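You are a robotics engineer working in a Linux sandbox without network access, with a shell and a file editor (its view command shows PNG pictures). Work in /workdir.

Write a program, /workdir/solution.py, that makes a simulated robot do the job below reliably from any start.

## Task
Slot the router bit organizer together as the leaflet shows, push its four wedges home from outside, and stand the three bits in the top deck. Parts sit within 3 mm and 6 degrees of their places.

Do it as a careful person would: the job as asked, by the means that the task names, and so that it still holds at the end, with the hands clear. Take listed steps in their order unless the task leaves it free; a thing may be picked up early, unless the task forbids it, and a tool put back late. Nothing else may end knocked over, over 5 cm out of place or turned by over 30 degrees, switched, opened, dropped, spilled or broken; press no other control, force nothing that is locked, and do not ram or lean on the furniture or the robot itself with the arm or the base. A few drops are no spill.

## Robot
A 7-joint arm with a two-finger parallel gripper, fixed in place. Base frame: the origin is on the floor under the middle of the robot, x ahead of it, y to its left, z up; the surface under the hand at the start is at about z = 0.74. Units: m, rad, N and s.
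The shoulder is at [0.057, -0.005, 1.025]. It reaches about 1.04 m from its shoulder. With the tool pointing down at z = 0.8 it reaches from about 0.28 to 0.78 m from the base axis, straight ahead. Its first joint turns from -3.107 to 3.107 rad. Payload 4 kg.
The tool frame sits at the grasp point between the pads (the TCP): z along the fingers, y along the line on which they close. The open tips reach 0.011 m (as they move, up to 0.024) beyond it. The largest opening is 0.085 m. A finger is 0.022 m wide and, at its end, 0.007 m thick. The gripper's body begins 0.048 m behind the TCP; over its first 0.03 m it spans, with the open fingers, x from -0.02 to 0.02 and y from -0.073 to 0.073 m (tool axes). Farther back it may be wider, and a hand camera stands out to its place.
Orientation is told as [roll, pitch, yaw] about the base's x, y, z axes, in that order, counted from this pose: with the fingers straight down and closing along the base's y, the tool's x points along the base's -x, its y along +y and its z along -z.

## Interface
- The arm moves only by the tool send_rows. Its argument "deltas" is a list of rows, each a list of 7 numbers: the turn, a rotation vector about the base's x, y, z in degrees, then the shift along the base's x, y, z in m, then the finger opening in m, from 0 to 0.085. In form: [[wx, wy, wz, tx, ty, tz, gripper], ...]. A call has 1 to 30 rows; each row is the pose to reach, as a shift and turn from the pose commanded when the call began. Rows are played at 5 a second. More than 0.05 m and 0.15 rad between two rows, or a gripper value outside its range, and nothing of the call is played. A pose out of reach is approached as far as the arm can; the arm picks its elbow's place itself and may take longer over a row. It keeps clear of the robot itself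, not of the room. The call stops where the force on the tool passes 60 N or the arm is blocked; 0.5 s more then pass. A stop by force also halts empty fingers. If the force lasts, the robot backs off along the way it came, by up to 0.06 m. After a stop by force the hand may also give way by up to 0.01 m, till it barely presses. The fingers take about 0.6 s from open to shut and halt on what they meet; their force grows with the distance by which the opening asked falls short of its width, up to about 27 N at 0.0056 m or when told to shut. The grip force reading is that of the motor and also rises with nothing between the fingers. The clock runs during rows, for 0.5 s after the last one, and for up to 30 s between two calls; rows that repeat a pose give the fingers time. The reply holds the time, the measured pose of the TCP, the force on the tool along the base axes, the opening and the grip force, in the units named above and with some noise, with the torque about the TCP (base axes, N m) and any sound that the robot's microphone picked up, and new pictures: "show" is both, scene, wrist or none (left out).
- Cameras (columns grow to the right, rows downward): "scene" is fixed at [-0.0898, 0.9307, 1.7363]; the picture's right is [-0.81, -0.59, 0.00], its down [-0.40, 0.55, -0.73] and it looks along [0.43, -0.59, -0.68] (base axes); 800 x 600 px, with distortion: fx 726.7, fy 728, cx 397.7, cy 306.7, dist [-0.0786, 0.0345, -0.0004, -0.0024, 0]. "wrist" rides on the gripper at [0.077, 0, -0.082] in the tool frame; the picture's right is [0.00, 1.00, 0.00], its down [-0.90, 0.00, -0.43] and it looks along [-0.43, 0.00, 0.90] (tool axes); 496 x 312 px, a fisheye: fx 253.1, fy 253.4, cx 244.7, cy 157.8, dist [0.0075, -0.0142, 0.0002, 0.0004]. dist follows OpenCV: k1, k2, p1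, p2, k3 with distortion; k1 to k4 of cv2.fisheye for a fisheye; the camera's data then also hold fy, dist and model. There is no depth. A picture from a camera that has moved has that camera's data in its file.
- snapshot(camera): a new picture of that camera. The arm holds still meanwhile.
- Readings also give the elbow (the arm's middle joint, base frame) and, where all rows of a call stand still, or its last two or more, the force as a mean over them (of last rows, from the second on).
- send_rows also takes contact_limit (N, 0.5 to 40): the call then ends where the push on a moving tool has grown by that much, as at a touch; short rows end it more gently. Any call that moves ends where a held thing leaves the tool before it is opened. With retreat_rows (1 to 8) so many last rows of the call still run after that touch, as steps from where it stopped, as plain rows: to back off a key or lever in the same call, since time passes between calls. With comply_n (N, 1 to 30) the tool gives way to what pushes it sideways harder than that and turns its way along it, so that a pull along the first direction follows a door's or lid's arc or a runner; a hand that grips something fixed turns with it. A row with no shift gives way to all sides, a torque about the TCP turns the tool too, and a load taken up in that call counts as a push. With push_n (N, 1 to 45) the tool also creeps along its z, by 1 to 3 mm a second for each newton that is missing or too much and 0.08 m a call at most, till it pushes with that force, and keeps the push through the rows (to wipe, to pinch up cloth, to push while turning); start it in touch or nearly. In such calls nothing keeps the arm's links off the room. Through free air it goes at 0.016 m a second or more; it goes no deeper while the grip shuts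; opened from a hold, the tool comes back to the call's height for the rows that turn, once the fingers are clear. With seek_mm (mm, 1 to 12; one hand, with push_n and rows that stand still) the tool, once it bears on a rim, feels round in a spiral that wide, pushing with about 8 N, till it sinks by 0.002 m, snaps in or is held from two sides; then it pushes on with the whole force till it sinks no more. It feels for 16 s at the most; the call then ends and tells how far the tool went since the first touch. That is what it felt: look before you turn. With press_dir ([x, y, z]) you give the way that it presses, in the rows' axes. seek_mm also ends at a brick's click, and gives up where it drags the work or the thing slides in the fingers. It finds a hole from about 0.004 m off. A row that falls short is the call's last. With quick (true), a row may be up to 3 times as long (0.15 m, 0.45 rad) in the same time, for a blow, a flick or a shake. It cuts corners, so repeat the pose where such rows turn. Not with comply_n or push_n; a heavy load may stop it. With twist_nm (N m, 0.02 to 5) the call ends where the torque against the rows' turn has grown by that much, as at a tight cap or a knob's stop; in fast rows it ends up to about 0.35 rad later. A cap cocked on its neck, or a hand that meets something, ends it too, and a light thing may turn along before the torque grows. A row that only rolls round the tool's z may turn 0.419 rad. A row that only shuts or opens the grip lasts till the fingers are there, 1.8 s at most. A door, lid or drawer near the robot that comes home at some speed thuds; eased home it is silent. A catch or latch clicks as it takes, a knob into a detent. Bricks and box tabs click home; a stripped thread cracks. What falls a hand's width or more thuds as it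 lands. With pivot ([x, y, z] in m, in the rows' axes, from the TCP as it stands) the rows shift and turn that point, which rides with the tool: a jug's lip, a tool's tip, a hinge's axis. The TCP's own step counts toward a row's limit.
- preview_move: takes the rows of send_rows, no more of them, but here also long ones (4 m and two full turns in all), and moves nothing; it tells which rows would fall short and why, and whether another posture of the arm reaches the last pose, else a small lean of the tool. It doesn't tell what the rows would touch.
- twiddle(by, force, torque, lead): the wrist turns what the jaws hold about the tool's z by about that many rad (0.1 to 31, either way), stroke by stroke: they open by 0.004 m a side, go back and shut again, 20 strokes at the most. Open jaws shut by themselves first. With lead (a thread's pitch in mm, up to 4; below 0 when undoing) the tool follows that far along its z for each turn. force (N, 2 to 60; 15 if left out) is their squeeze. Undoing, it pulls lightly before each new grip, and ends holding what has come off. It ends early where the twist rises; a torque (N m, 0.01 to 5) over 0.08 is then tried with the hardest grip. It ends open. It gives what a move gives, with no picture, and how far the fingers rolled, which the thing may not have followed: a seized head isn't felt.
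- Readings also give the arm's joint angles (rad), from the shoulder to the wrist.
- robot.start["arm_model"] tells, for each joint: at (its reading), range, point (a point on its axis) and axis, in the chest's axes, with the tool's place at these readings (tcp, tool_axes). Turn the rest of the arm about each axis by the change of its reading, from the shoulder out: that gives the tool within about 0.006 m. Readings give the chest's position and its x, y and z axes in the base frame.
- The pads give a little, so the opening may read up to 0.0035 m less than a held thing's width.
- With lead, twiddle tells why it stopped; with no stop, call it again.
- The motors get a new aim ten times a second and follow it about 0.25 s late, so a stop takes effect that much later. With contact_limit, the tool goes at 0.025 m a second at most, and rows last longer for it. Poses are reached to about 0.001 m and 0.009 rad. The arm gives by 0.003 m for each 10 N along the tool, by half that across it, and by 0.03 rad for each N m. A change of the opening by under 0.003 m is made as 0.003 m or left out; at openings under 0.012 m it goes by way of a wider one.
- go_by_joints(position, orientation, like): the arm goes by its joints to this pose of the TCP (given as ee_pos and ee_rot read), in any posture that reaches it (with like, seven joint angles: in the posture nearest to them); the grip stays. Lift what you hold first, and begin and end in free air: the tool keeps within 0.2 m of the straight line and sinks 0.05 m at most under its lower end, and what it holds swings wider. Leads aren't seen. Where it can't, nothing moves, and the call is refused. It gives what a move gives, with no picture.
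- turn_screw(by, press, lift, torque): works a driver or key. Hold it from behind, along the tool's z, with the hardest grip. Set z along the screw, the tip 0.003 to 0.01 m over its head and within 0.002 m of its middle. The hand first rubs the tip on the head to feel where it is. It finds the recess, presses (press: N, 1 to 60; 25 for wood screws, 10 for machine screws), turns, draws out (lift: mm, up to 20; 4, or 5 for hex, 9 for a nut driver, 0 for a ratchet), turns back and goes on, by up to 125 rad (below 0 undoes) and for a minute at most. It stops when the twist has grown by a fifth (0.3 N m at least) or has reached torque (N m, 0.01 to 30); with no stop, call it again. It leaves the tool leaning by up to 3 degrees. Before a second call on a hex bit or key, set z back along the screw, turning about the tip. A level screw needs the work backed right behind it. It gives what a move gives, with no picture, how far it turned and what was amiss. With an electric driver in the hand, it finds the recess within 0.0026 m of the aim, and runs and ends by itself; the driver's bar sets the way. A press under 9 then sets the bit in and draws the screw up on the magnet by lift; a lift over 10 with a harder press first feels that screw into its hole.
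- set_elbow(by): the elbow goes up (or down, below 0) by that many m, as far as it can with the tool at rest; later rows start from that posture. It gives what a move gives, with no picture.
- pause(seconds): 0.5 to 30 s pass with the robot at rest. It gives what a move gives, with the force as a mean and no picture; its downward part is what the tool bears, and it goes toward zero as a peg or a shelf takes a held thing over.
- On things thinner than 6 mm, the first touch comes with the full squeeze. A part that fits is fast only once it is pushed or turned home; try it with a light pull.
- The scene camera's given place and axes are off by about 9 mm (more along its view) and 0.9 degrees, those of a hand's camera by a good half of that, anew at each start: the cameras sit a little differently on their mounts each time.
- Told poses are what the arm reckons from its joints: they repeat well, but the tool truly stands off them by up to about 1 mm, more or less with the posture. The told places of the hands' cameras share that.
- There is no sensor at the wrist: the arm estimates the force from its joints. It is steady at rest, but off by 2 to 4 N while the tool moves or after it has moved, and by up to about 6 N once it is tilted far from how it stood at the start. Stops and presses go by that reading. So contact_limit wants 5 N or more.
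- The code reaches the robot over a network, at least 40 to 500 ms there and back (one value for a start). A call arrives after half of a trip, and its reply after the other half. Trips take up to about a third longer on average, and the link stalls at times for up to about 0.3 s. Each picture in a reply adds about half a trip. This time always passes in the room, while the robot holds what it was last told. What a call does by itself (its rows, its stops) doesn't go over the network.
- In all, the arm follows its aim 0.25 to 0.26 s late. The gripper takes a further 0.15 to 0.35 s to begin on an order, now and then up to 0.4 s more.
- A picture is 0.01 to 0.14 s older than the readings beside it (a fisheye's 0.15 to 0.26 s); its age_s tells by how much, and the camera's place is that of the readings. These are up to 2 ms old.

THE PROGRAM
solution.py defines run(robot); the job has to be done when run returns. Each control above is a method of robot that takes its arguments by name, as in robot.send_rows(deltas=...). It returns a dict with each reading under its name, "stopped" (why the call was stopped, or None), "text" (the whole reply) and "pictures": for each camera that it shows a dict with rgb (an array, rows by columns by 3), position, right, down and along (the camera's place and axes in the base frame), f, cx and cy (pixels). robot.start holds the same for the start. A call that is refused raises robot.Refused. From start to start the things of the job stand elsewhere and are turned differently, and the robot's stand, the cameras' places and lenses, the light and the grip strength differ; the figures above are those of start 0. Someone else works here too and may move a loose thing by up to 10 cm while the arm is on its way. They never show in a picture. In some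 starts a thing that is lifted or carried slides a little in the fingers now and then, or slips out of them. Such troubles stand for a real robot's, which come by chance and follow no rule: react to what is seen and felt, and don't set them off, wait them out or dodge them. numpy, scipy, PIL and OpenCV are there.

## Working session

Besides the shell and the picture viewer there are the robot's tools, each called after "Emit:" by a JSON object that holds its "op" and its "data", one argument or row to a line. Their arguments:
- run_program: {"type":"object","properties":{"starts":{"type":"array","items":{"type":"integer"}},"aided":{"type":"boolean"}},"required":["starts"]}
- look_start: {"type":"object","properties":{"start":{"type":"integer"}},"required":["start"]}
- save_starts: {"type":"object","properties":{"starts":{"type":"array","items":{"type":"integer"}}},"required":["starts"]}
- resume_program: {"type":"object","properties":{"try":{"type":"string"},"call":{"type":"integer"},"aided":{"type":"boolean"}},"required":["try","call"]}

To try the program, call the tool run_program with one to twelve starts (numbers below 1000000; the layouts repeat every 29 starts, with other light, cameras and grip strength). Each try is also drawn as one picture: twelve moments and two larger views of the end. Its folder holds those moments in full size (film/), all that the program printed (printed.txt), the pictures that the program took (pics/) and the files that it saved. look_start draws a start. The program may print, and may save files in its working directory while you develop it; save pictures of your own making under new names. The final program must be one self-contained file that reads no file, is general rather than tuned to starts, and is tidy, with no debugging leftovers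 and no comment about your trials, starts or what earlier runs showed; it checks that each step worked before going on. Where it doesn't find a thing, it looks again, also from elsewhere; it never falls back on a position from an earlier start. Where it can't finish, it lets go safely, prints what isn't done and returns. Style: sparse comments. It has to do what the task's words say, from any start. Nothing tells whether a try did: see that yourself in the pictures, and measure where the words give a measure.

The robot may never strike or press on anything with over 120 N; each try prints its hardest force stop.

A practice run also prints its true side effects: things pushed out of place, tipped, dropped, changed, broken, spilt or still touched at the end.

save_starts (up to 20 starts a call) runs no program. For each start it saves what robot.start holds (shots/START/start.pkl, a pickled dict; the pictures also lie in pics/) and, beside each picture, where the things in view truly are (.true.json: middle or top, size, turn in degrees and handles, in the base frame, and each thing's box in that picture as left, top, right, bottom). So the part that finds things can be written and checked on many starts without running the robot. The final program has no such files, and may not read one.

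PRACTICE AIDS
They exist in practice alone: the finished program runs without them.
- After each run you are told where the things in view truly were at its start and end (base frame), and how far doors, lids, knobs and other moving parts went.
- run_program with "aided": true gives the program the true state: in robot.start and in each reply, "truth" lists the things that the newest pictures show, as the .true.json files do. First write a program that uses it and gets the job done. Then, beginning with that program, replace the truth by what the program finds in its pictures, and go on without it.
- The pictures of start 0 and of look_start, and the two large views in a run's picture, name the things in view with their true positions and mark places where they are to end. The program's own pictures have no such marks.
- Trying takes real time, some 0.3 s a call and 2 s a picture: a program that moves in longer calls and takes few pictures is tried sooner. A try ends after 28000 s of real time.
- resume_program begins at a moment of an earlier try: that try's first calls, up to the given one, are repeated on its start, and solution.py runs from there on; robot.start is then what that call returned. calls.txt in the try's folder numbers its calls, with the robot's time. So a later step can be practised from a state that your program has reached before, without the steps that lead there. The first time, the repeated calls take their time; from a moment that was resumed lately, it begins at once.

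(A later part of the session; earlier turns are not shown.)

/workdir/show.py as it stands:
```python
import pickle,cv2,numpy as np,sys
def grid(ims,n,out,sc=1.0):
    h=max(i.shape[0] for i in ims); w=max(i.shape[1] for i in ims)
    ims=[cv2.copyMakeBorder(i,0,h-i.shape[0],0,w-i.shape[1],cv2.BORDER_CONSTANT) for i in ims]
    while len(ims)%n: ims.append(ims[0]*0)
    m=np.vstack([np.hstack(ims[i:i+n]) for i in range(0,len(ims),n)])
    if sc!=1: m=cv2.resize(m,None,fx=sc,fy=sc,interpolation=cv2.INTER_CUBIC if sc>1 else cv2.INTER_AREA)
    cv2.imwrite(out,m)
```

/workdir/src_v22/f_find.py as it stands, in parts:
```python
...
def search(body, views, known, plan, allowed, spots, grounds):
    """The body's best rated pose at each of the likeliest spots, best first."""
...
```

View /workdir/v/a.jpg

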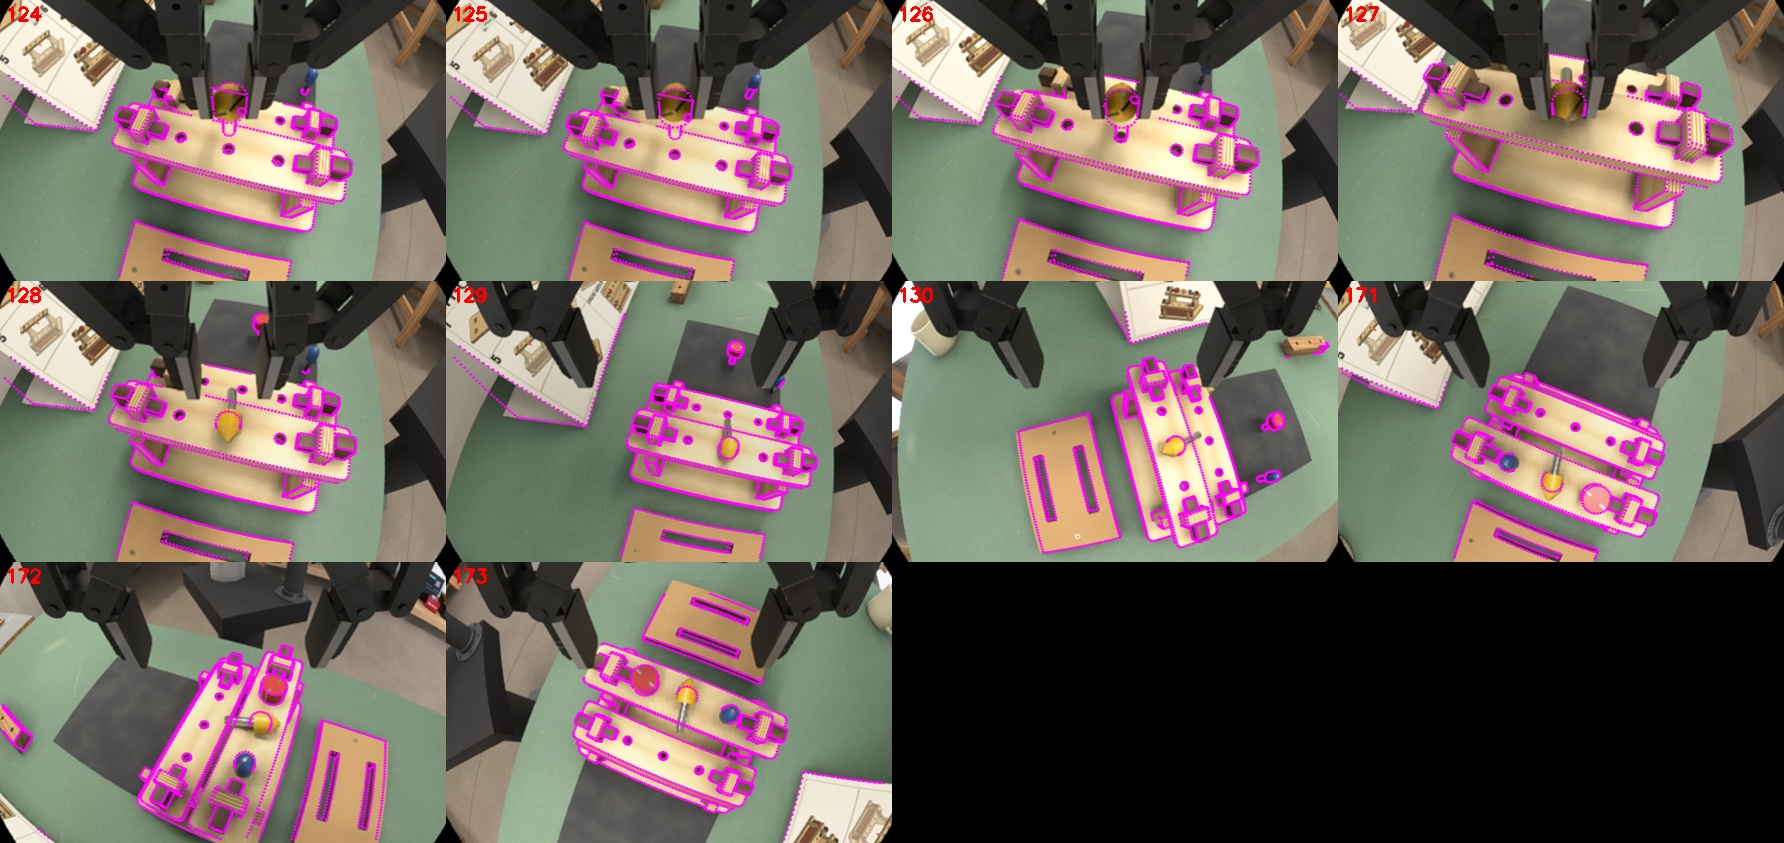

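```bash
cd /workdir && python rv.py 039_start152 "[116,117,118,119,120,121,122]" 4 0.9; cat src/f_find.py
```

```text
# ---------------------------------------------------------------- finding things by colour

# Redness, yellowness and brightness, as log ratios to the green bench top, then pinkness, which outlasts glare.
PALE = (0.08, 0.48), (-0.25, 0.5), (0.08, 9)
BROWN = (0.27, 0.68), (0.1, 0.65), (-9, 0.55)
COLOURS = {
    'bench': ((-0.15, 0.09), (-0.1, 0.1), (-0.8, 9)),
    'floor': PALE, 'deck': PALE, 'rack': BROWN, 'block': BROWN,
    'leaflet': ((0.08, 0.6), (-0.25, 0.6), (-0.6, 9)),
    'rail': ((0.48, 1.0), (0.06, 0.65), (-9, 9)),
    'wedge': ((0.22, 0.7), (-0.11, 0.28), (-9, 0.1)),
    'red bit': ((0.34, 9), (-0.4, 0.2), (-9, 9), (0.58, 9)),
    'yellow bit': ((0.1, 0.7), (0.55, 9), (-9, 9)),
    'blue bit': ((-9, 0.12), (-9, -0.3), (-9, 9)),
}
QUARTER = np.pi / 2
UPRIGHT, UPSIDE_DOWN = np.eye(4), turn(EX, np.pi)
ON_SIDES = [turn(EX, QUARTER), turn(EX, -QUARTER)]
RESTS = {'deck': [UPRIGHT, ON_SIDES[0]], 'rail': [UPRIGHT, ON_SIDES[0], UPSIDE_DOWN],
         'wedge': [UPRIGHT, *ON_SIDES, UPSIDE_DOWN, turn(EY, QUARTER), turn(EY, 209 * DEG)],
         'red bit': [UPRIGHT, ON_SIDES[0], UPSIDE_DOWN], 'yellow bit': [UPRIGHT, ON_SIDES[0]],
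         'blue bit': [UPRIGHT, ON_SIDES[0]]}


def bench_colour(view):
    """The colour of the green bench top in this picture, if enough of it shows."""
    red, green, blue = np.moveaxis(view.smooth, -1, 0)
    likely = (green > red) & (green > blue) & (green * green > 1.14 * red * blue) & (green > 50)
    return np.median(view.smooth[likely], 0) if likely.mean() > 0.04 else None


def tints(view, bench):
    red, green, blue = np.moveaxis(np.log((view.smooth + 4) / (bench + 4)), -1, 0)
    return red - green, green - blue, green


def membership(view, kind):
    """How well each pixel has the kind's colour; an overexposed one may be redder, yellower or brighter."""
    values = *view.tints, view.tints[0] - 2 * view.tints[1]
    red, green, _ = np.moveaxis(view.smooth > 247, -1, 0)
    slack = 0.15 * red, 0.3 * green, 0.15 * green, 0
    grades = [np.minimum(value + more - low, high - value)
              for value, more, (low, high) in zip(values, slack, COLOURS[kind])]
    return (0.5 + np.min(grades, 0) / 0.08).clip(0, 1).astype(np.float32)


def silhouette(view, body):
    if view.sights is None:
        rows, columns = view.rgb.shape[:2]
        view.sights = view.rays(np.stack(np.meshgrid(np.arange(columns), np.arange(rows)), -1)) @ view.pose[:3, :3]
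    camera = view.pose
    middle = apply(inverse(camera), body.middle)
    distance = np.linalg.norm(middle)
    mask = view.sights @ middle > np.sqrt(max(distance ** 2 - body.radius ** 2, 0))
    mask[mask] = body.hides(apply(camera, view.sights[mask] * (distance + body.radius)), camera[:3, 3])
    return mask


def grown(mask, pixels):
    return cv2.dilate(mask.astype(np.uint8), cv2.getStructuringElement(cv2.MORPH_ELLIPSE, (2 * pixels + 1,) * 2)) > 0


def evidence(view, kind, known, on_top=False):
    """How well each pixel has the kind's colour; NaN where the hand or a known body is seen.

    For a thing that may lie on top of other bodies, only the pixels with their own colours are ruled out.
    """
    image, tint = membership(view, kind), np.dstack(view.tints)
    hidden = np.zeros(image.shape, bool)
    for body in [*view.covers, *known]:
        key = id(body.solids[0]), body.pose.tobytes(), view.mount.tobytes()
        if key not in view.masks:
            view.masks[key] = ndimage.binary_fill_holes(silhouette(view, body))
        mask = view.masks[key]
        if not on_top or body.kind in (kind, 'hand', 'leaflet'):
            hidden |= mask
        elif mask.any():
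            image[mask] *= (np.abs(tint[mask] - np.median(tint[mask], 0)) > [0.12, 0.12, 0.45]).any(1)
    if on_top:
        image = cv2.morphologyEx(image, cv2.MORPH_OPEN, np.ones((3, 3), np.uint8))
    image[grown(hidden, 2)] = np.nan
    return image


def painted(body):
    """The portion that has the kind's colour."""
    return Body(body.kind, body.solids[1:], body.pose) if body.kind in BITS else body


def overlap(body, views, images):
    """Intersection over union of the body's silhouettes with the coloured areas there."""
    both = either = 0.0
    for view, image in zip(views, images):
        mask = silhouette(view, painted(body))
        if mask.any():
            inside = image[mask]
            around = image[grown(mask, int(np.clip(np.sqrt(mask.sum()) / 3, 3, 9))) & ~mask]
            both += np.nansum(inside)
            either += np.isfinite(inside).sum() + np.nansum(around)
    return (both + 7) / (either + 10)


class Plan:
    """A grid over part of the bench, onto which the views are laid at chosen heights."""

    def __init__(self, low, high, cell):
        self.cell = cell
        self.xy = np.stack(np.meshgrid(np.arange(low[0], high[0], cell), np.arange(low[1], high[1], cell)), -1)

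    def cropped(self, area, *maps):
        """The plan, an area and more maps on it, cut down to that area with a border."""
        window = ndimage.find_objects(grown(area, 25).astype(int))[0]
        xy = self.xy[window]
        return Plan(xy[0, 0], xy[-1, -1] + self.cell / 2, self.cell), area[window], *(m[window] for m in maps)

    def inland(self, area):
        """A function that tells how far inside the area a point lies; outside it's below 0."""
        depth = (ndimage.distance_transform_edt(area) - ndimage.distance_transform_edt(~area)) * self.cell
        return lambda point: depth[tuple(np.clip((point[:2] - self.xy[0, 0])[::-1] // self.cell, 0,
                                                 np.array(area.shape) - 1).astype(int))]

    def mosaic(self, views, images, z, doubt=0.2):
        points = np.dstack([self.xy, np.full(self.xy.shape[:2], z)])
        total, count = np.zeros((2, *self.xy.shape[:2]), np.float32)
        for view, image in zip(views, images):
            uv = view.project(points)
            value = np.where(view.within(uv), view.sample(uv, image), np.nan)
            total += np.nan_to_num(value)
            count += np.isfinite(value)
        return total / (count + doubt)

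    def stencil(self, xy, reach):
        """Positive on a cross-section, negative on a band around it."""
        size = int(reach / self.cell) + 6
        mask = np.zeros((2 * size + 1,) * 2, np.uint8)
        cells = np.round(xy / self.cell).astype(int) + size
        mask[cells[:, 1], cells[:, 0]] = 1
        mask = ndimage.binary_fill_holes(cv2.morphologyEx(mask, cv2.MORPH_CLOSE, np.ones((5, 5), np.uint8)))
        band = grown(mask, 4) & ~grown(mask, 1)
        return (mask / mask.sum() - 0.7 * band / band.sum()).astype(np.float32)

    def guesses(self, body, views, images, ground, allowed):
        """Likely poses of a body that rests on the ground as it is turned now, with their scores."""
        cloud = painted(body).cloud
        if body.kind == 'leaflet':
            cloud = cloud[cloud[:, 1] < -0.04] * [1, 1, 0]
        seat = -np.r_[(cloud.min(0) + cloud.max(0))[:2] / 2, body.cloud[:, 2].min()]
        cloud = cloud + seat
        cloud[:, :2] *= 1 - self.cell / 2 / cloud.max(0)[:2]
        low, high = cloud[:, 2].min(), cloud[:, 2].max()
        levels = [high] if high - low < 0.015 else low + (high - low) * np.array([0.15, 0.5, 0.85])
        reach = np.linalg.norm(cloud[:, :2], axis=1).max()
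        layers = [(self.mosaic(views, images, ground + z),
                   self.stencil(cloud[np.abs(cloud[:, 2] - z) < 0.005, :2], reach)) for z in levels]
        yaws = np.linspace(0, 360, 2 * int(np.clip(reach / self.cell * 1.5, 6, 45)), endpoint=False)
        scores = np.zeros((len(yaws), *allowed.shape), np.float32)
        for k, yaw in enumerate(yaws):
            for mosaic, stencil in layers:
                spin = cv2.getRotationMatrix2D((len(stencil) // 2,) * 2, -yaw, 1)
                scores[k] += cv2.filter2D(mosaic, -1, cv2.warpAffine(stencil, spin, stencil.shape),
                                          borderType=cv2.BORDER_CONSTANT) * allowed / len(layers)
        best = scores.max(0)
        peaks = best == ndimage.maximum_filter(best, int(min(reach, 0.03) / self.cell) * 2 + 1)
        rest = shift(*seat) @ body.pose
        return [(best[i, j], flat(*self.xy[i, j], ground, yaws[scores[:, i, j].argmax()] * DEG), rest)
                for i, j in np.argwhere(peaks & (best > 0.15))]


def resting(body, lift=1.5 * MM, tilt=2 * DEG):
    """Prior spreads of a body that lies on something level."""
    up = body.pose[2, :3] ** 2
    return np.sqrt(np.r_[up * lift ** 2 + (1 - up) * (8 * MM) ** 2, up * (8 * DEG) ** 2 + (1 - up) * tilt ** 2])


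def rate(body, views, images, known, spreads=None):
    """Fit the body where it is guessed and tell how well edges and colours bear it out; upright is likelier."""
    fit = Fit([body], [resting(body) if spreads is None else spreads], views, known, reaches=(6, 4, 2.5, 1.5))
    share = fit.matched.sum() / (fit.sighted.sum() + 4 + 0.05 * fit.sighted.max())
    return share * overlap(body, views, images) * (1 if body.pose[2, 2] > 0.9 else 0.9)


def search(body, views, known, plan, allowed, spots, grounds):
    """The body's best rated pose at each of the likeliest spots, best first."""
    images = [evidence(view, body.kind, known, len(grounds) > 1) for view in views]
    guesses = [guess for rest in RESTS.get(body.kind, [UPRIGHT]) for ground in grounds
               for guess in plan.guesses(body.at(rest), views, images, ground, allowed)]
    guesses.sort(key=lambda guess: -guess[0])
    found = []
    while guesses and len(found) < spots:
        top, centre, _ = guesses[0]
        here = [np.linalg.norm((place - centre)[:2, 3]) < 0.022 for _, place, _ in guesses]
        trials = [body.at(place @ turn(EZ, yaw) @ rest) for score, place, rest in itertools.compress(guesses, here)
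                  if score > 0.55 * top for yaw in headings(body.at(rest))]
        found.append(best_of(trials, views, images, known))
        guesses = [guess for guess, near in zip(guesses, here) if not near]
    return sorted(found, key=lambda pair: -pair[0])


def headings(body):
    """The turns that a coloured patch doesn't tell apart."""
    upright = abs(body.pose[2, 2]) > 0.9
    if body.kind in BITS:
        return [0] if upright else np.arange(8) * np.pi / 4
    return [0] if body.kind in ('floor', 'deck', 'block') else [0, np.pi]


def best_of(trials, views, images, known):
    """The best rated trial; a doubtful one is jogged, as its edges may have caught on the wrong ones."""
    ground, best = trials[0].cloud[:, 2].min(), (0, trials[0])
    for attempt in range(4):
        score, body = best_pair((rate(trial, views, images, known), trial) for trial in trials)
        if score < best[0] + 0.02:
            break
        best = score, body
        if not 0.15 < score < 0.66:
            break
        axes = body.pose[:3, np.abs(body.pose[2, :3]).argsort()[:2]].T
        step, drop = min(6 * MM, body.radius / 7), min(0, ground - body.cloud[:, 2].min())
        trials = [body.at(shift(*(size * step * axis)[:2], drop) @ body.pose)
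                  for axis in axes for size in (-2, -1, 1, 2)]
    return best


def bench_area(green):
    labels, _ = ndimage.label(ndimage.binary_opening(green, iterations=2))
    sizes = np.bincount(labels.ravel())
    cells = np.argwhere(green & (labels > 0) & (sizes[labels] > 0.1 * sizes[1:].max()))[:, ::-1]
    return cv2.fillConvexPoly(np.zeros(green.shape, np.uint8), cv2.convexHull(cells.astype(np.int32)), 1) > 0


def level_spin(body):
    """Turn a bit about its own axis so that its x is level."""
    if body.kind in BITS:
        up = body.pose[2, :3]
        angle = np.arctan2(-up[0], up[1]) if abs(up[2]) < 0.9 else -heading(body.pose) * np.sign(up[2])
        body.pose = body.pose @ turn(EZ, angle)


def lookalikes(body):
    """The poses that a body may have been taken for from afar."""
    turns = [turn(EX, k * QUARTER) @ T for T in HALF_TURNS for k in range(4)][1:]
    jogs = [shift(x * MM, y * MM) for x, y in ((-3, 0), (3, 0), (0, -5), (0, 5))]
    pitches = [turn(EY, angle * DEG) for angle in (-29, -18, 18, 29) if body.pose[2, 2] < 0.5]
    turns = {'wedge': turns + pitches, 'rail': turns[:3], 'cheek': jogs, 'deck': []}.get(body.kind, [UPSIDE_DOWN])
    if body.kind in BITS and abs(body.pose[2, 2]) < 0.7:
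        turns += [turn(body.pose[2, :3], angle * DEG) for angle in (-14, -9, -4.5, 4.5, 9, 14)]
    pivot = pose((painted(body).low + painted(body).high) / 2)
    others = [body.at(body.pose @ pivot @ T @ inverse(pivot)) for T in turns]
    return [shift(z=body.cloud[:, 2].min() - other.cloud[:, 2].min()) @ other.pose for other in others]
```

View /workdir/v/a.jpg

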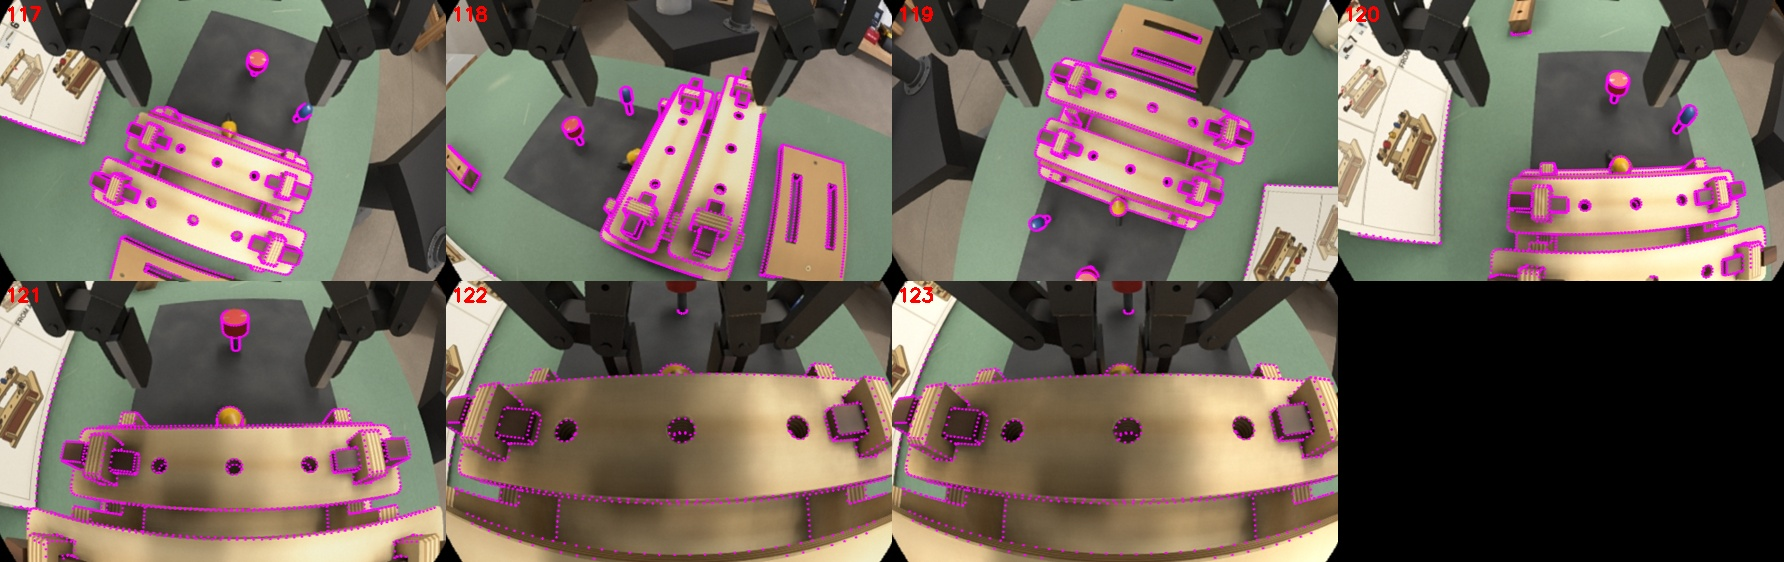

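```bash
cd /workdir && cat src/f_hunt.py; sed -n 60,215p src/d_fit.py
```

```text
# ---------------------------------------------------------------- finding a fallen part, however it lies

class EdgeMap:
    """A view's edge pixels, each as its ray and the plane through the camera that holds the edge."""

    def __init__(self, view):
        self.view, self.eye = view, view.pose[:3, 3]
        slopes = np.stack([cv2.Sobel(cv2.GaussianBlur(view.smooth, (0, 0), 0.7), -1, *d) for d in ((1, 0), (0, 1))])
        channel = (slopes ** 2).sum(0).argmax(-1)
        slopes = np.take_along_axis(slopes, channel[None, ..., None], -1)[..., 0]
        edges = cv2.Canny(*slopes.astype(np.int16), 16, 30, L2gradient=True) > 0
        edges &= ~grown(silhouette(view, view.covers[0]), 4)
        edges[0, 0] = True
        uv = np.argwhere(edges)[:, ::-1].astype(float)
        self.rays = view.rays(uv)
        self.planes = unit(np.cross(self.rays, view.rays(uv + unit(slopes[::-1, edges].T) * [1, -1])))
        gaps, nearest = ndimage.distance_transform_edt(~edges, return_indices=True)
        self.gaps, self.nearest = gaps.astype(np.float32), (np.cumsum(edges).reshape(edges.shape) - 1)[tuple(nearest)]

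    def meet(self, points):
        """For each point, whether it's in the picture, how close an edge passes, and that edge's plane."""
        uv = self.view.project(points)
        inside = self.view.within(uv)
        columns, rows = np.moveaxis(np.round(uv * inside[..., None]).astype(int), -1, 0)
        planes = self.planes[self.nearest[rows, columns]]
        miss = ((points - self.eye) * planes).sum(-1)
        return inside, inside * (self.gaps[rows, columns] < 2) * np.exp(-(miss / (1.2 * MM)) ** 2), planes


def edges_in_space(views, known, around, radius):
    """Points and directions of the edges on which the views agree, apart from those of known bodies."""
    maps, found = [EdgeMap(view) for view in views], [np.zeros((0, 6))]
    heights = TABLE + np.arange(-1.5, 150, 1.5) * MM
    for own in maps:
        steep = own.rays[:, 2] < -0.5
        rays, planes = own.rays[steep][::2], own.planes[steep][::2]
        points = own.eye + rays[:, None] * ((heights - own.eye[2]) / rays[:, 2:])[..., None]
        near = np.linalg.norm(points[:, 20, :2] - around[:2], axis=1) < radius
        points, planes = points[near], planes[near]
        sighted, votes = np.zeros((2, *points.shape[:2]))
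        moments = np.zeros((*points.shape, 3)) + planes[:, None, :, None] * planes[:, None, None, :]
        for other in maps:
            if other is not own and len(points):
                inside, weight, normal = other.meet(points)
                sighted, votes = sighted + inside, votes + weight
                moments += weight[..., None, None] * normal[..., :, None] * normal[..., None, :]
        likely = votes > 1.1
        values, vectors = np.linalg.eigh(moments[likely])
        scores, directions = np.zeros(votes.shape), np.zeros(points.shape)
        scores[likely] = (votes[likely] - 25 * values[:, 0]) / np.sqrt(sighted[likely]) * (values[:, 1] > 0.03)
        directions[likely] = vectors[..., 0]
        best = np.arange(len(points)), scores.argmax(1)
        found.append(np.c_[points[best], directions[best]][scores[best] > 0.7])
    found = np.vstack(found)
    found = found[np.unique(np.round(found[:, :3] / (3 * MM)), axis=0, return_index=True)[1]]
    strange = cKDTree(np.vstack([body.cloud for body in known])).query(found[:, :3])[0] > 5 * MM
    found = found[strange & (found[:, 2] > TABLE + 6 * MM)]
    if len(found) < 8:
        return np.zeros((2, 0, 3))
    _, near = cKDTree(found[:, :3]).query(found[:, :3], 8)
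    steps = found[near, :3] - found[:, None, :3]
    inline = ((np.abs((found[near, 3:] * found[:, None, 3:]).sum(-1)) > 0.95) & (np.linalg.norm(steps, axis=-1) < 0.01)
              & (np.linalg.norm(np.cross(steps, found[:, None, 3:]), axis=-1) < 2 * MM))
    found = found[inline.sum(1) > 2]
    return found[:, :3], found[:, 3:]


def along(point, direction):
    """A frame at the point with its z along the direction."""
    x = unit(np.cross(direction, np.eye(3)[np.abs(direction).argmin()]))
    return pose(point, np.c_[x, np.cross(direction, x), direction])


def settle(T, model, tree, points, directions):
    """Draw a pose onto the edges in space; how many of them it then explains, and the pose."""
    for reach in (7, 6, 4, 3, 2.5, 2):
        local = apply(inverse(T), points)
        distance, k = tree.query(local, distance_upper_bound=(reach + 1) * MM)
        near = np.isfinite(distance)
        near[near] = np.abs((directions[near] @ T[:3, :3] * model.tangents[k[near]]).sum(1)) > 0.9
        local, k = local[near], k[near]
        across = np.eye(3) - model.tangents[k, :, None] * model.tangents[k, None, :]
        J = np.concatenate([across, np.cross(local[:, None], across)], -1).reshape(-1, 6)
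        miss = (across @ (local - model.points[k])[..., None]).ravel()
        T = T @ twist(np.linalg.solve(J.T @ J + np.diag([0.5] * 3 + [5e-4] * 3), J.T @ miss))
    return len(set(k)), T


def hunt(body, views, known, around, radius):
    """The pose of a flat part that best explains the strange edges in the views, with its rating."""
    points, directions = edges_in_space(views, known, around, radius)
    model, dice, cell = body.solids[0], np.random.default_rng(0), 4 * MM
    tree, size = cKDTree(model.points), int(2 * body.radius / cell) + 3
    holds = np.array([turn(EZ, angle) @ inverse(along(point, sign * tangent)) for angle in np.arange(48) * np.pi / 24
                      for point, tangent in zip(model.points[::2], model.tangents[::2]) for sign in (1, -1)])
    probes = model.points[dice.permutation(len(model.points))[:70]]

    def cells(xyz):
        return (np.round(xyz / cell).astype(int).clip(-size, size) + size) @ (2 * size + 1) ** np.arange(3)

    probed = cells(probes @ holds[:, :3, :3].transpose(0, 2, 1) + holds[:, None, :3, 3])
    blur = (CORNERS - 0.5) * cell
    trials = []
    for seed in dice.permutation(len(points))[:250]:
        frame = along(points[seed], directions[seed])
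        grid = np.zeros((2 * size + 1) ** 3, np.uint8)
        grid[cells(apply(inverse(frame), points)[:, None] + blur)] = 1
        trials.append(settle(frame @ holds[grid[probed].sum(1).argmax()], model, tree, points, directions))
    rivals = []
    for _, T in sorted(trials, key=lambda pair: -pair[0]):
        trial = body.at(T)
        if (len(rivals) < 12 and trial.cloud[:, 2].min() > TABLE - 4 * MM
                and all(moved(T, rival.pose, body) > 0.005 for rival in rivals)):
            rivals.append(trial)
    fits = [Fit([trial], [np.repeat([3 * MM, 3 * DEG], 3)], views, known, reaches=(4, 2.5, 1.5)) for trial in rivals]
    return best_pair([(0, body)] + [(fit.mean(fit.clarity, 100), fit.bodies[0]) for fit in fits])


def patches(views, images, plan, allowed, count):
    """The points in space at which the views best agree on a small coloured patch."""
    heights = TABLE + np.arange(0.5, 32) * plan.cell
    volume = np.array([plan.mosaic(views, images, z, doubt=1) for z in heights])
    volume = (ndimage.gaussian_filter(volume, 1) - ndimage.gaussian_filter(volume, 4)) * allowed
    peaks = np.argwhere((volume == ndimage.maximum_filter(volume, 13)) & (volume > 0.1))
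    return [np.r_[plan.xy[i, j], heights[k]] for k, i, j in peaks[np.argsort(-volume[tuple(peaks.T)])[:count]]]


def tumble(body, views, images, known, centre):
    """The pose of a small part, turned any way, that best explains the coloured patch at a point, with its rating."""
    dice, shape = np.random.default_rng(0), painted(body.at(np.eye(4)))
    own = 0.9 * (dice.permutation(shape.cloud)[:50] - shape.middle)
    whole = dice.permutation(body.at(np.eye(4)).cloud)[:100] - shape.middle
    patch = []
    for view, image in zip(views, images):
        middle, scale = view.project(centre), view.focal[0] / np.linalg.norm(centre - view.pose[:3, 3])
        pixels = np.argwhere(image > 0.5)[:, ::-1]
        pixels = pixels[np.linalg.norm(pixels - middle, axis=1) < 1.2 * shape.radius * scale]
        if view.within(middle) and len(pixels) > 20:
            patch.append((view, np.nan_to_num(image, nan=0.5), dice.permutation(pixels)[:20], scale))

    def cover(guesses):
        turns = Rotation.from_quat(guesses[:, 3:]).as_matrix()
        points = own @ turns.transpose(0, 2, 1) + guesses[:, None, :3]
        scores = -100 * np.maximum(TABLE - MM - guesses[:, 2] - (whole @ turns[:, 2].T).min(0), 0)
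        for view, image, pixels, scale in patch:
            uv = view.project(points)
            gaps = ((uv[:, :, None] - pixels) ** 2).sum(-1).min(1)
            scores += view.sample(uv, image).mean(1) + np.exp(-gaps / (6 * MM * scale) ** 2).mean(1)
        return scores

    guesses = np.c_[dice.normal(centre, 3 * MM, (2000, 3)), unit(dice.normal(size=(2000, 4)))]
    guesses = guesses[np.argsort(-cover(guesses))[:200]]
    for spread in np.linspace(1, 0.3, 40):
        tried = dice.normal(guesses, spread * np.repeat([2.5 * MM, 0.07], (3, 4)))
        guesses = np.where((cover(tried) > cover(guesses))[:, None], tried, guesses)
    rivals = []
    for guess in guesses[np.argsort(-cover(guesses))]:
        T = pose(guess[:3], Rotation.from_quat(guess[3:]).as_matrix()) @ pose(-shape.middle)
        if len(rivals) < 48 and all(moved(T, rival.pose, body) > 5 * MM for rival in rivals):
            rivals.append(body.at(T))
    return best_pair((rate(rival, views, images, known, np.repeat([4 * MM, 12 * DEG], 3)), rival) for rival in rivals)

def unhidden(view, points, others):
    seen = view.within(view.project(points))
    eye = view.pose[:3, 3]
    for other in [*others, *view.covers]:
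        if seen.any():
            seen[seen] = ~other.hides(points[seen], eye)
    return seen


def outline(body, view, others=()):
    """The body's visible edge points (own frame), their pixels and the edges' normals in the picture."""
    eye = apply(inverse(body.pose), view.pose[:3, 3])
    points, tangents = (np.concatenate(c) for c in zip(*[s.edges(eye) for s in body.solids]))
    seen = unhidden(view, apply(body.pose, points), [body] + [o for o in others if o is not body])
    points, tangents = points[seen], tangents[seen]
    uv = view.project(apply(body.pose, points))
    along = view.project(apply(body.pose, points + tangents * MM)) - uv
    length = np.linalg.norm(along, axis=1)
    keep = length > 0.3 * np.median(length) if len(length) else length > 0
    return points[keep], uv[keep], unit(along[keep])[:, ::-1] * [1, -1]


def room_between(uv, normals):
    """For each edge point, how far off the next parallel edge runs (px)."""
    _, near = cKDTree(uv).query(uv, min(14, len(uv)))
    offset = uv[near] - uv[:, None]
    across = np.abs((offset * normals[:, None]).sum(-1))
    parallel = np.abs((normals[near] * normals[:, None]).sum(-1)) > 0.9
    beside = (np.linalg.norm(offset, axis=-1) ** 2 - across ** 2 < 16) & (across > 0.4)
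    return np.where(parallel & beside, across, 20).min(1)


def edge_profiles(view, uv, normals, reach):
    """Strength of the picture's edges along each normal, and their step in brightness."""
    offsets = np.arange(-reach - 1, reach + 1.01, 0.5)
    line = uv[:, None] + offsets[None, :, None] * normals[:, None]
    side = normals[:, None, ::-1] * [1, -1]
    colour = sum(view.sample(line + side * s) for s in (-1, 0, 1)) / 3
    slope = colour[:, 2:] - colour[:, :-2]
    light = slope.mean(-1)
    strength = np.sqrt(light ** 2 + 3 * ((slope - light[..., None]) ** 2).sum(-1))
    return offsets[1:-1], strength, light


def find_edges(view, uv, normals, reach):
    offsets, strength, light = edge_profiles(view, uv, normals, np.ceil(reach.max() * 2) / 2)
    mid = strength[:, 1:-1]
    off = np.abs(offsets[1:-1]) / reach[:, None]
    peak = (mid >= strength[:, :-2]) & (mid > strength[:, 2:]) & (mid > 2.0) & (off < 1)
    score = np.where(peak, np.sqrt(mid) * np.exp(-off ** 2), 0)
    k, rows = score.argmax(1) + 1, np.arange(len(uv))
    a, b, c = strength[rows, k - 1], strength[rows, k], strength[rows, k + 1]
    offset = offsets[k] + 0.25 * (a - c) / np.minimum(a - 2 * b + c, -1e-6)
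    found = score.max(1) > 0
    return np.where(found, offset, 0), np.where(found, b, 0), light[rows, k]


class Fit:
    """Moves bodies, and on request the cameras' mount, until their edges lie on those in the views.

    `spreads` holds each body's prior standard deviations (own frame: shifts, then turns) about its anchor.
    """
    SHAKE = np.r_[[0.25 * MM] * 3, [0.03 * DEG] * 3, 0.4]

    def __init__(self, bodies, spreads, views, others=(), mount_spreads=None, reaches=(5, 3, 2, 1.5), anchors=None):
        self.bodies, self.views, self.others = bodies, views, [*bodies, *others]
        self.first = anchors or [b.pose for b in bodies]
        self.mount = views[0].mount
        self.calibrating = mount_spreads is not None
        self.first_mount = np.zeros(6) if self.calibrating else self.mount.copy()
        self.shaken = np.zeros((len(views), 7))
        self.prior = np.diag(np.r_[np.ravel(spreads), mount_spreads if self.calibrating else np.full(6, 1e-7),
                                   np.tile(self.SHAKE, len(views))] ** -2.0)
        for reach in reaches:
            self._measure(reach)
            for k in range(3):
                self._step(max(0.5, reach / (2.0 + k)))
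        self._judge()

    def _camera(self, j):
        return self.views[j].pose @ twist(self.shaken[j])

    def _measure(self, reach):
        self.marks = []
        for (i, body), (j, view) in itertools.product(enumerate(self.bodies), enumerate(self.views)):
            points, uv, normals = outline(body, view, self.others)
            if len(points) < 6:
                continue
            uv, J, index = self._slopes(i, j, points, normals)
            doubt = np.sqrt(J ** 2 @ (1 / np.diag(self.prior)[index[:-1]]))
            offset, strength, light = find_edges(view, uv, normals, np.minimum(reach, 1 + 2.2 * doubt))
            room = room_between(uv, normals)
            noise = np.sqrt(0.3 ** 2 + (2.5 / (strength + 1e-3)) ** 2 + np.where(room < 4.5, room / 2.5, 0) ** 2)
            # Neighbouring points of one edge share their errors.
            noise = noise * max(1.0, (len(points) / 25) ** 0.35)
            self.marks.append((i, j, points, uv + offset[:, None] * normals, normals, noise, strength,
                               np.tanh(light / 30)))

    def _slopes(self, i, j, points, normals):
        """The points' pixels, how these move along the normals with the unknowns, and which unknowns those are."""
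        seat = inverse(self._camera(j)) @ self.bodies[i].pose
        q = apply(seat, points)
        uv = self.views[j].pixels(q)
        slope = np.stack([((self.views[j].pixels(q + e * 1e-5) - uv) * normals).sum(1) / 1e-5 for e in np.eye(3)], 1)
        own = slope @ seat[:3, :3]
        camera = -np.c_[slope, np.cross(q, slope)]
        n = 6 * len(self.bodies)
        index = np.r_[6 * i:6 * i + 6, n:n + 6, n + 6 + 7 * j:n + 13 + 7 * j]
        return uv, np.c_[own, np.cross(points, own), camera, camera], index

    def _misses(self, mark):
        i, j, points, target, normals, _, _, glare = mark
        uv, J, index = self._slopes(i, j, points, normals)
        return ((uv - target) * normals).sum(1) - glare * self.shaken[j, 6], np.c_[J, -glare], index

    def _step(self, tolerance):
        n = 6 * len(self.bodies)
        state = np.r_[np.ravel([untwist(inverse(T) @ b.pose) for T, b in zip(self.first, self.bodies)]),
                      self.mount - self.first_mount, self.shaken.ravel()]
        H, g = self.prior.copy(), self.prior @ state
        for mark in self.marks:
            miss, J, index = self._misses(mark)
            weight = (1 + (miss / tolerance) ** 2) ** -2 / mark[5] ** 2
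            H[np.ix_(index, index)] += J.T @ (J * weight[:, None])
            g[index] += J.T @ (miss * weight)
        scale = np.diag(H) ** -0.5
        change = -scale * np.linalg.solve(H * np.outer(scale, scale), scale * g)
        for i, body in enumerate(self.bodies):
            body.pose = body.pose @ twist(change[6 * i:6 * i + 6])
        if self.calibrating:
            self.mount += change[n:n + 6]
        self.shaken += change[n + 6:].reshape(-1, 7)

    def _judge(self):
        """Per body and view: the edge points in sight, those on a clear edge, and their share.

        `weakest` is that share in the worst direction; `clarity` is its mean over directions, graded by the misses.
        """
        self.sighted, self.matched, self.weakest, self.clarity = np.zeros((4, len(self.bodies), len(self.views)))
        for mark in self.marks:
            index, normals, strength, miss = mark[:2], mark[4], mark[6], self._misses(mark)[0]
            good = (np.abs(miss) < 1.0) & (strength > 3.5)
            grades = np.exp(-(miss / 0.8) ** 2) * np.minimum(strength / 5, 1)
            shares = [np.linalg.solve(normals.T @ normals + np.eye(2), normals.T * weights @ normals)
                      for weights in (good, grades)]
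            self.sighted[index], self.matched[index] = len(good), good.sum()
            self.weakest[index], self.clarity[index] = np.linalg.eigvals(shares[0]).real.min(), shares[1].trace() / 2

    def mean(self, shares, missing=4, views=slice(None)):
        """The first body's shares over the views, as if some more of its points had matched nothing."""
        return (shares * self.sighted)[0, views].sum() / (self.sighted[0, views].sum() + missing)
```

```bash
cd /workdir && python - <<'E'
import glob,re,collections,numpy as np
A=collections.defaultdict(list); Z=collections.defaultdict(list); AU=[]; GR=collections.defaultdict(list)
for f in sorted(glob.glob('runs/0[23]*/log.txt')):
    L=open(f).read().split('\n'); kind=None; s=None; audit=False; took=False
    for l in L:
        m=re.search(r' take (.+?) \[',l)
        if m: kind=m[1]; took=False
        if ' took ' in l: took=True
        if 'AUDIT' in l: audit=True
        if 'FILL' in l: audit=False
        m=re.search(r'conf s \[\s*([\d.]+)',l)
        if m:
            s=float(m[1])
            if audit: AU.append((s,f[5:17]))
        m=re.search(r'gripped .* s ([\d.]+)',l)
        if m: GR[kind].append((float(m[1]),f[5:17]))
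        m=re.search(r'confirm True .* z ([\d.]+)',l)
        if m and not took and not audit and kind: Z[kind].append((float(m[1]),f[5:17]))
        m=re.search(r'adopt (\w+ bit) astray ([\d.]+) short (-?[\d.]+)',l)
        if m: A[m[1]].append((float(m[2]),float(m[3]),f[5:17]))
for k in A: print(k,len(A[k]),np.percentile([a[0] for a in A[k]],[50,90,99]).round(1),sorted(A[k])[-6:])
for k in Z: print('z',k,len(Z[k]),sorted(Z[k])[:6])
print('audit',len(AU),sorted(AU)[:10])
for k in GR:
    if 'bit' in k: print('grip',k,len(GR[k]),sorted(GR[k])[:6])
E
```

```text
yellow bit 129 [1.1 2.5 4.3] [(3.09, -0.13, '039_start142'), (3.1, 0.84, '039_start151'), (3.1, 0.97, '020_start75/'), (3.26, 1.33, '034_start130'), (4.73, 2.52, '039_start152'), (4.75, 0.61, '039_start152')]
blue bit 128 [0.8 1.2 1.7] [(1.3, 1.66, '024_start93/'), (1.34, 0.98, '027_start104'), (1.51, 0.3, '027_start100'), (1.52, -0.1, '021_start79/'), (1.8, 0.49, '039_start145'), (2.1, -0.49, '034_start141')]
red bit 127 [0.8 1.5 2.2] [(1.93, 0.05, '039_start146'), (1.98, -0.18, '021_start82/'), (2.11, -0.72, '021_start85/'), (2.11, -0.06, '039_start143'), (2.28, 0.16, '039_start147'), (2.62, 0.53, '036_start140')]
z cheek 714 [(737.1, '024_start93/'), (737.2, '024_start95/'), (737.5, '024_start95/'), (737.6, '024_start95/'), (737.8, '024_start95/'), (738.0, '024_start93/')]
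z rail 405 [(737.4, '020_start74/'), (737.4, '021_start76/'), (737.4, '030_start103'), (738.1, '020_start74/'), (738.1, '034_start137'), (738.3, '020_start74/')]
z deck 543 [(720.1, '025_start88/'), (720.3, '025_start88/'), (722.8, '025_start88/'), (722.8, '025_start88/'), (723.3, '025_start88/'), (723.5, '025_start88/')]
z wedge 1127 [(736.0, '030_start103'), (737.2, '021_start85/'), (737.2, '039_start152'), (737.3, '021_start76/'), (737.4, '021_start85/'), (737.4, '034_start134')]
z yellow bit 247 [(730.9, '039_start152'), (732.2, '039_start152'), (733.1, '039_start152'), (737.9, '034_start133'), (739.0, '034_start133'), (739.0, '034_start133')]
z blue bit 285 [(736.1, '021_start80/'), (736.3, '021_start80/'), (736.9, '021_start80/'), (737.3, '024_start90/'), (737.3, '024_start90/'), (737.4, '024_start95/')]
z red bit 304 [(736.6, '039_start152'), (736.7, '024_start95/'), (736.7, '039_start152'), (736.9, '024_start95/'), (737.1, '024_start95/'), (737.3, '024_start95/')]
audit 189 [(0.39, '039_start152'), (0.66, '020_start71/'), (0.69, '021_start85/'), (0.69, '024_start90/'), (0.69, '034_start136'), (0.69, '034_start139'), (0.69, '034_start141'), (0.69, '039_start153'), (0.7, '024_start90/'), (0.7, '028_start99/')]
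grip yellow bit 82 [(0.43, '039_start152'), (0.45, '024_start89/'), (0.55, '034_start139'), (0.56, '026_start88/'), (0.56, '027_start106'), (0.57, '021_start79/')]
grip blue bit 95 [(0.4, '020_start71/'), (0.4, '024_start90/'), (0.47, '024_start90/'), (0.48, '024_start90/'), (0.48, '034_start138'), (0.5, '020_start73/')]
grip red bit 98 [(0.42, '021_start83/'), (0.43, '020_start67/'), (0.47, '021_start78/'), (0.47, '034_start141'), (0.47, '034_start141'), (0.5, '024_start89/')]
```

```bash
cd /workdir && cat dev.py | head -50; cat rv.py
```

```text
import glob,pickle,json,sys,time
import os
for f in sorted(glob.glob('/workdir/'+os.environ.get('SRC','src')+'/[a-y]_*.py')): exec(compile(open(f).read(),f,'exec'))
from show import grid
np.set_printoptions(precision=4,suppress=True,linewidth=160)
def overlay(view,bodies,others=(),sc=2,crop=True,pad=14):
    im=cv2.resize(view.rgb[:,:,::-1],None,fx=sc,fy=sc,interpolation=cv2.INTER_CUBIC); al=[]
    for b in bodies:
        P,uv,n=outline(b,view,[*bodies,*others]); al.append(uv)
        for u in uv: cv2.circle(im,tuple(np.round(((u+.5)*sc-.5)*16).astype(int)),10,(255,0,255),-1,cv2.LINE_AA,4)
    al=np.vstack(al) if al else []
    if crop and len(al):
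        a=np.maximum(al.min(0)-pad,0)*sc; b=(al.max(0)+pad)*sc; im=im[int(a[1]):int(b[1]),int(a[0]):int(b[0])]
    return im[::-1,::-1].copy() if view.fisheye else im
def six(v): return np.round(np.r_[np.array(v[:3])*1e3,np.array(v[3:6])/DEG],2)
from geo import gridded
def rect(v,T,xr,yr,res,step=.01):
    xs=np.arange(xr[0],xr[1],res); ys=np.arange(yr[1],yr[0],-res); P=apply(T,np.stack(np.broadcast_arrays(xs[None],ys[:,None],0.),-1)); uv=v.project(P).astype(np.float32)
    im=cv2.remap(v.rgb,uv,None,cv2.INTER_CUBIC)
    return gridded(im,xr,yr,res,step) if step else im[:,:,::-1].copy()
NAMES={'organizer floor':'floor','stepped cheek':'cheek','notched rail':'rail','drilled deck':'deck','locking wedge':'wedge','red router bit':'red bit','yellow router bit':'yellow bit','blue router bit':'blue bit'}
def from_truth(t):
    k=NAMES[t['name']]; b=part(k); T=flat(*t['centre'],t['yaw']*DEG); b.pose=T@pose(-(b.low+b.high)/2); return b
def load(run):
    L=pickle.load(open(run+'/log.pkl','rb')); return L
SURVEYS=[1,2,3,4,6,8,13,15,17,20,25,26]
def fit_dims(fn,d,T,views,others=(),S=np.r_[3*MM,3*MM,.3*MM,.1*DEG,.1*DEG,2*DEG],reaches=(5,3,2),n=4,sig=3.):
    b=Body('x',fn(d),T)
    for it in range(n):
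        b.solids=fn(d); f=Fit([b],[S],views,others,reaches=reaches)
        keys=list(d); P0=b.solids[0].points; tree=cKDTree(P0); D=[]
        for key in keys:
            e=dict(d); e[key]+=.001; P1=fn(e)[0].points
            if len(P1)!=len(P0): e[key]-=.002; D.append((P0-fn(e)[0].points)/.001)
            else: D.append((P1-P0)/.001)
        D=np.array(D); Js=[];rs=[]; nv=len(views)
        for mk in f.marks:
            i,j,pts,_,nr,noise,_,gl=mk; miss,q,seat=f._misses(mk); sl=pixel_slopes(f.views[j],q,nr); own=sl@seat[:3,:3]
            J=np.zeros((len(pts),len(keys)+6+7*nv)); J[:,:len(keys)]=np.einsum('knd,nd->nk',D[:,tree.query(pts)[1]],own)
            J[:,len(keys):len(keys)+6]=np.c_[own,np.cross(pts,own)]; o=len(keys)+6+7*j; J[:,o:o+7]=np.c_[-sl,-np.cross(q,sl),-gl]
            w=1/(1+(miss/(reaches[-1]*.4))**2)/noise; Js.append(J*w[:,None]); rs.append(miss*w)
        J=np.vstack(Js);r=np.concatenate(rs); H=J.T@J+np.diag(np.r_[[sig]*len(keys),S,np.tile(Fit.SHAKE,nv)]**-2.)
        g=J.T@r; g[len(keys)+6:]+=f.shaken.ravel()/np.tile(Fit.SHAKE,nv)**2
        dx=-np.linalg.solve(H,g); sd=np.sqrt(np.diag(np.linalg.inv(H)))
        for key,x in zip(keys,dx): d[key]+=x
    print(f.support,b.pose[:3,3],heading(b.pose)/DEG,' '.join('%s=%.2f(%.2f)'%(key,d[key],s) for key,s in zip(keys,sd))); return b
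def mkview(l,mount):
    v=View(l[1],mount); v.hand=l[2]
    v.covers=[Body('hand',[block(*(b.T/MM+[-2,2])) for b in gripper(l[3])[:9]],l[2])]
    g=bench_colour(v); v.tints=tints(v,g if g is not None else np.array([130,155,130])); return v
from dev import *
def run_views(run):
    D=pickle.load(open(f'runs/{run}/dev.pkl','rb')); F=[f for f in sorted(glob.glob(f'runs/{run}/pics/*wrist.png'),key=lambda f:int(f.split('/')[-1].split('_')[0]))][-len(D['looks']):]
    return D,F
def get(D,F,i,nxt=True):
    l=D['looks'][i]; p=json.load(open(F[i][:-3]+'json')); p['rgb']=cv2.imread(F[i])[:,:,::-1].copy()
    n=D['looks'][min(i+1,len(F)-1)] if nxt else l
    v=View(p,np.array(n['mount'])); v.hand=l['hand']
    v.covers=[hand_body(v.hand,l['opening'],bool(l['held']))]; v.tints=tints(v,np.array(l['colour']))
    kinds=[s.kind for st in leaflet_steps() for s in st]
    built=([part('floor',np.array(n['floor']))] if n['floor'] else [])+[part(k,np.array(T)) for k,T in zip(kinds,n['slots']) if T]
    loose=[part(k,np.array(T)) for k,T in n['loose']]; sc=[part(k,np.array(T)) for k,T in n['scenery']]
    h=n['held'] if l['held'] and n['held'] else l['held']; held=[part(h[0],v.hand@np.array(h[1]))] if h else []
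    return v,built,loose,sc,held
if __name__=='__main__':
    D,F=run_views(sys.argv[1]); ims=[]; sc=float(sys.argv[4]) if len(sys.argv)>4 else 1; raw=len(sys.argv)>5
    for i in eval(sys.argv[2]):
        v,a,b,c,d=get(D,F,i); im=overlay(v,a+b+c+d,sc=sc,crop=False) if not raw else cv2.resize(v.rgb[::-1,::-1,::-1],None,fx=sc,fy=sc,interpolation=cv2.INTER_CUBIC); cv2.putText(im,str(i+1),(5,20),0,.6,(0,0,255),2); ims.append(im)
    grid(ims,int(sys.argv[3]),'v/a.jpg')
```

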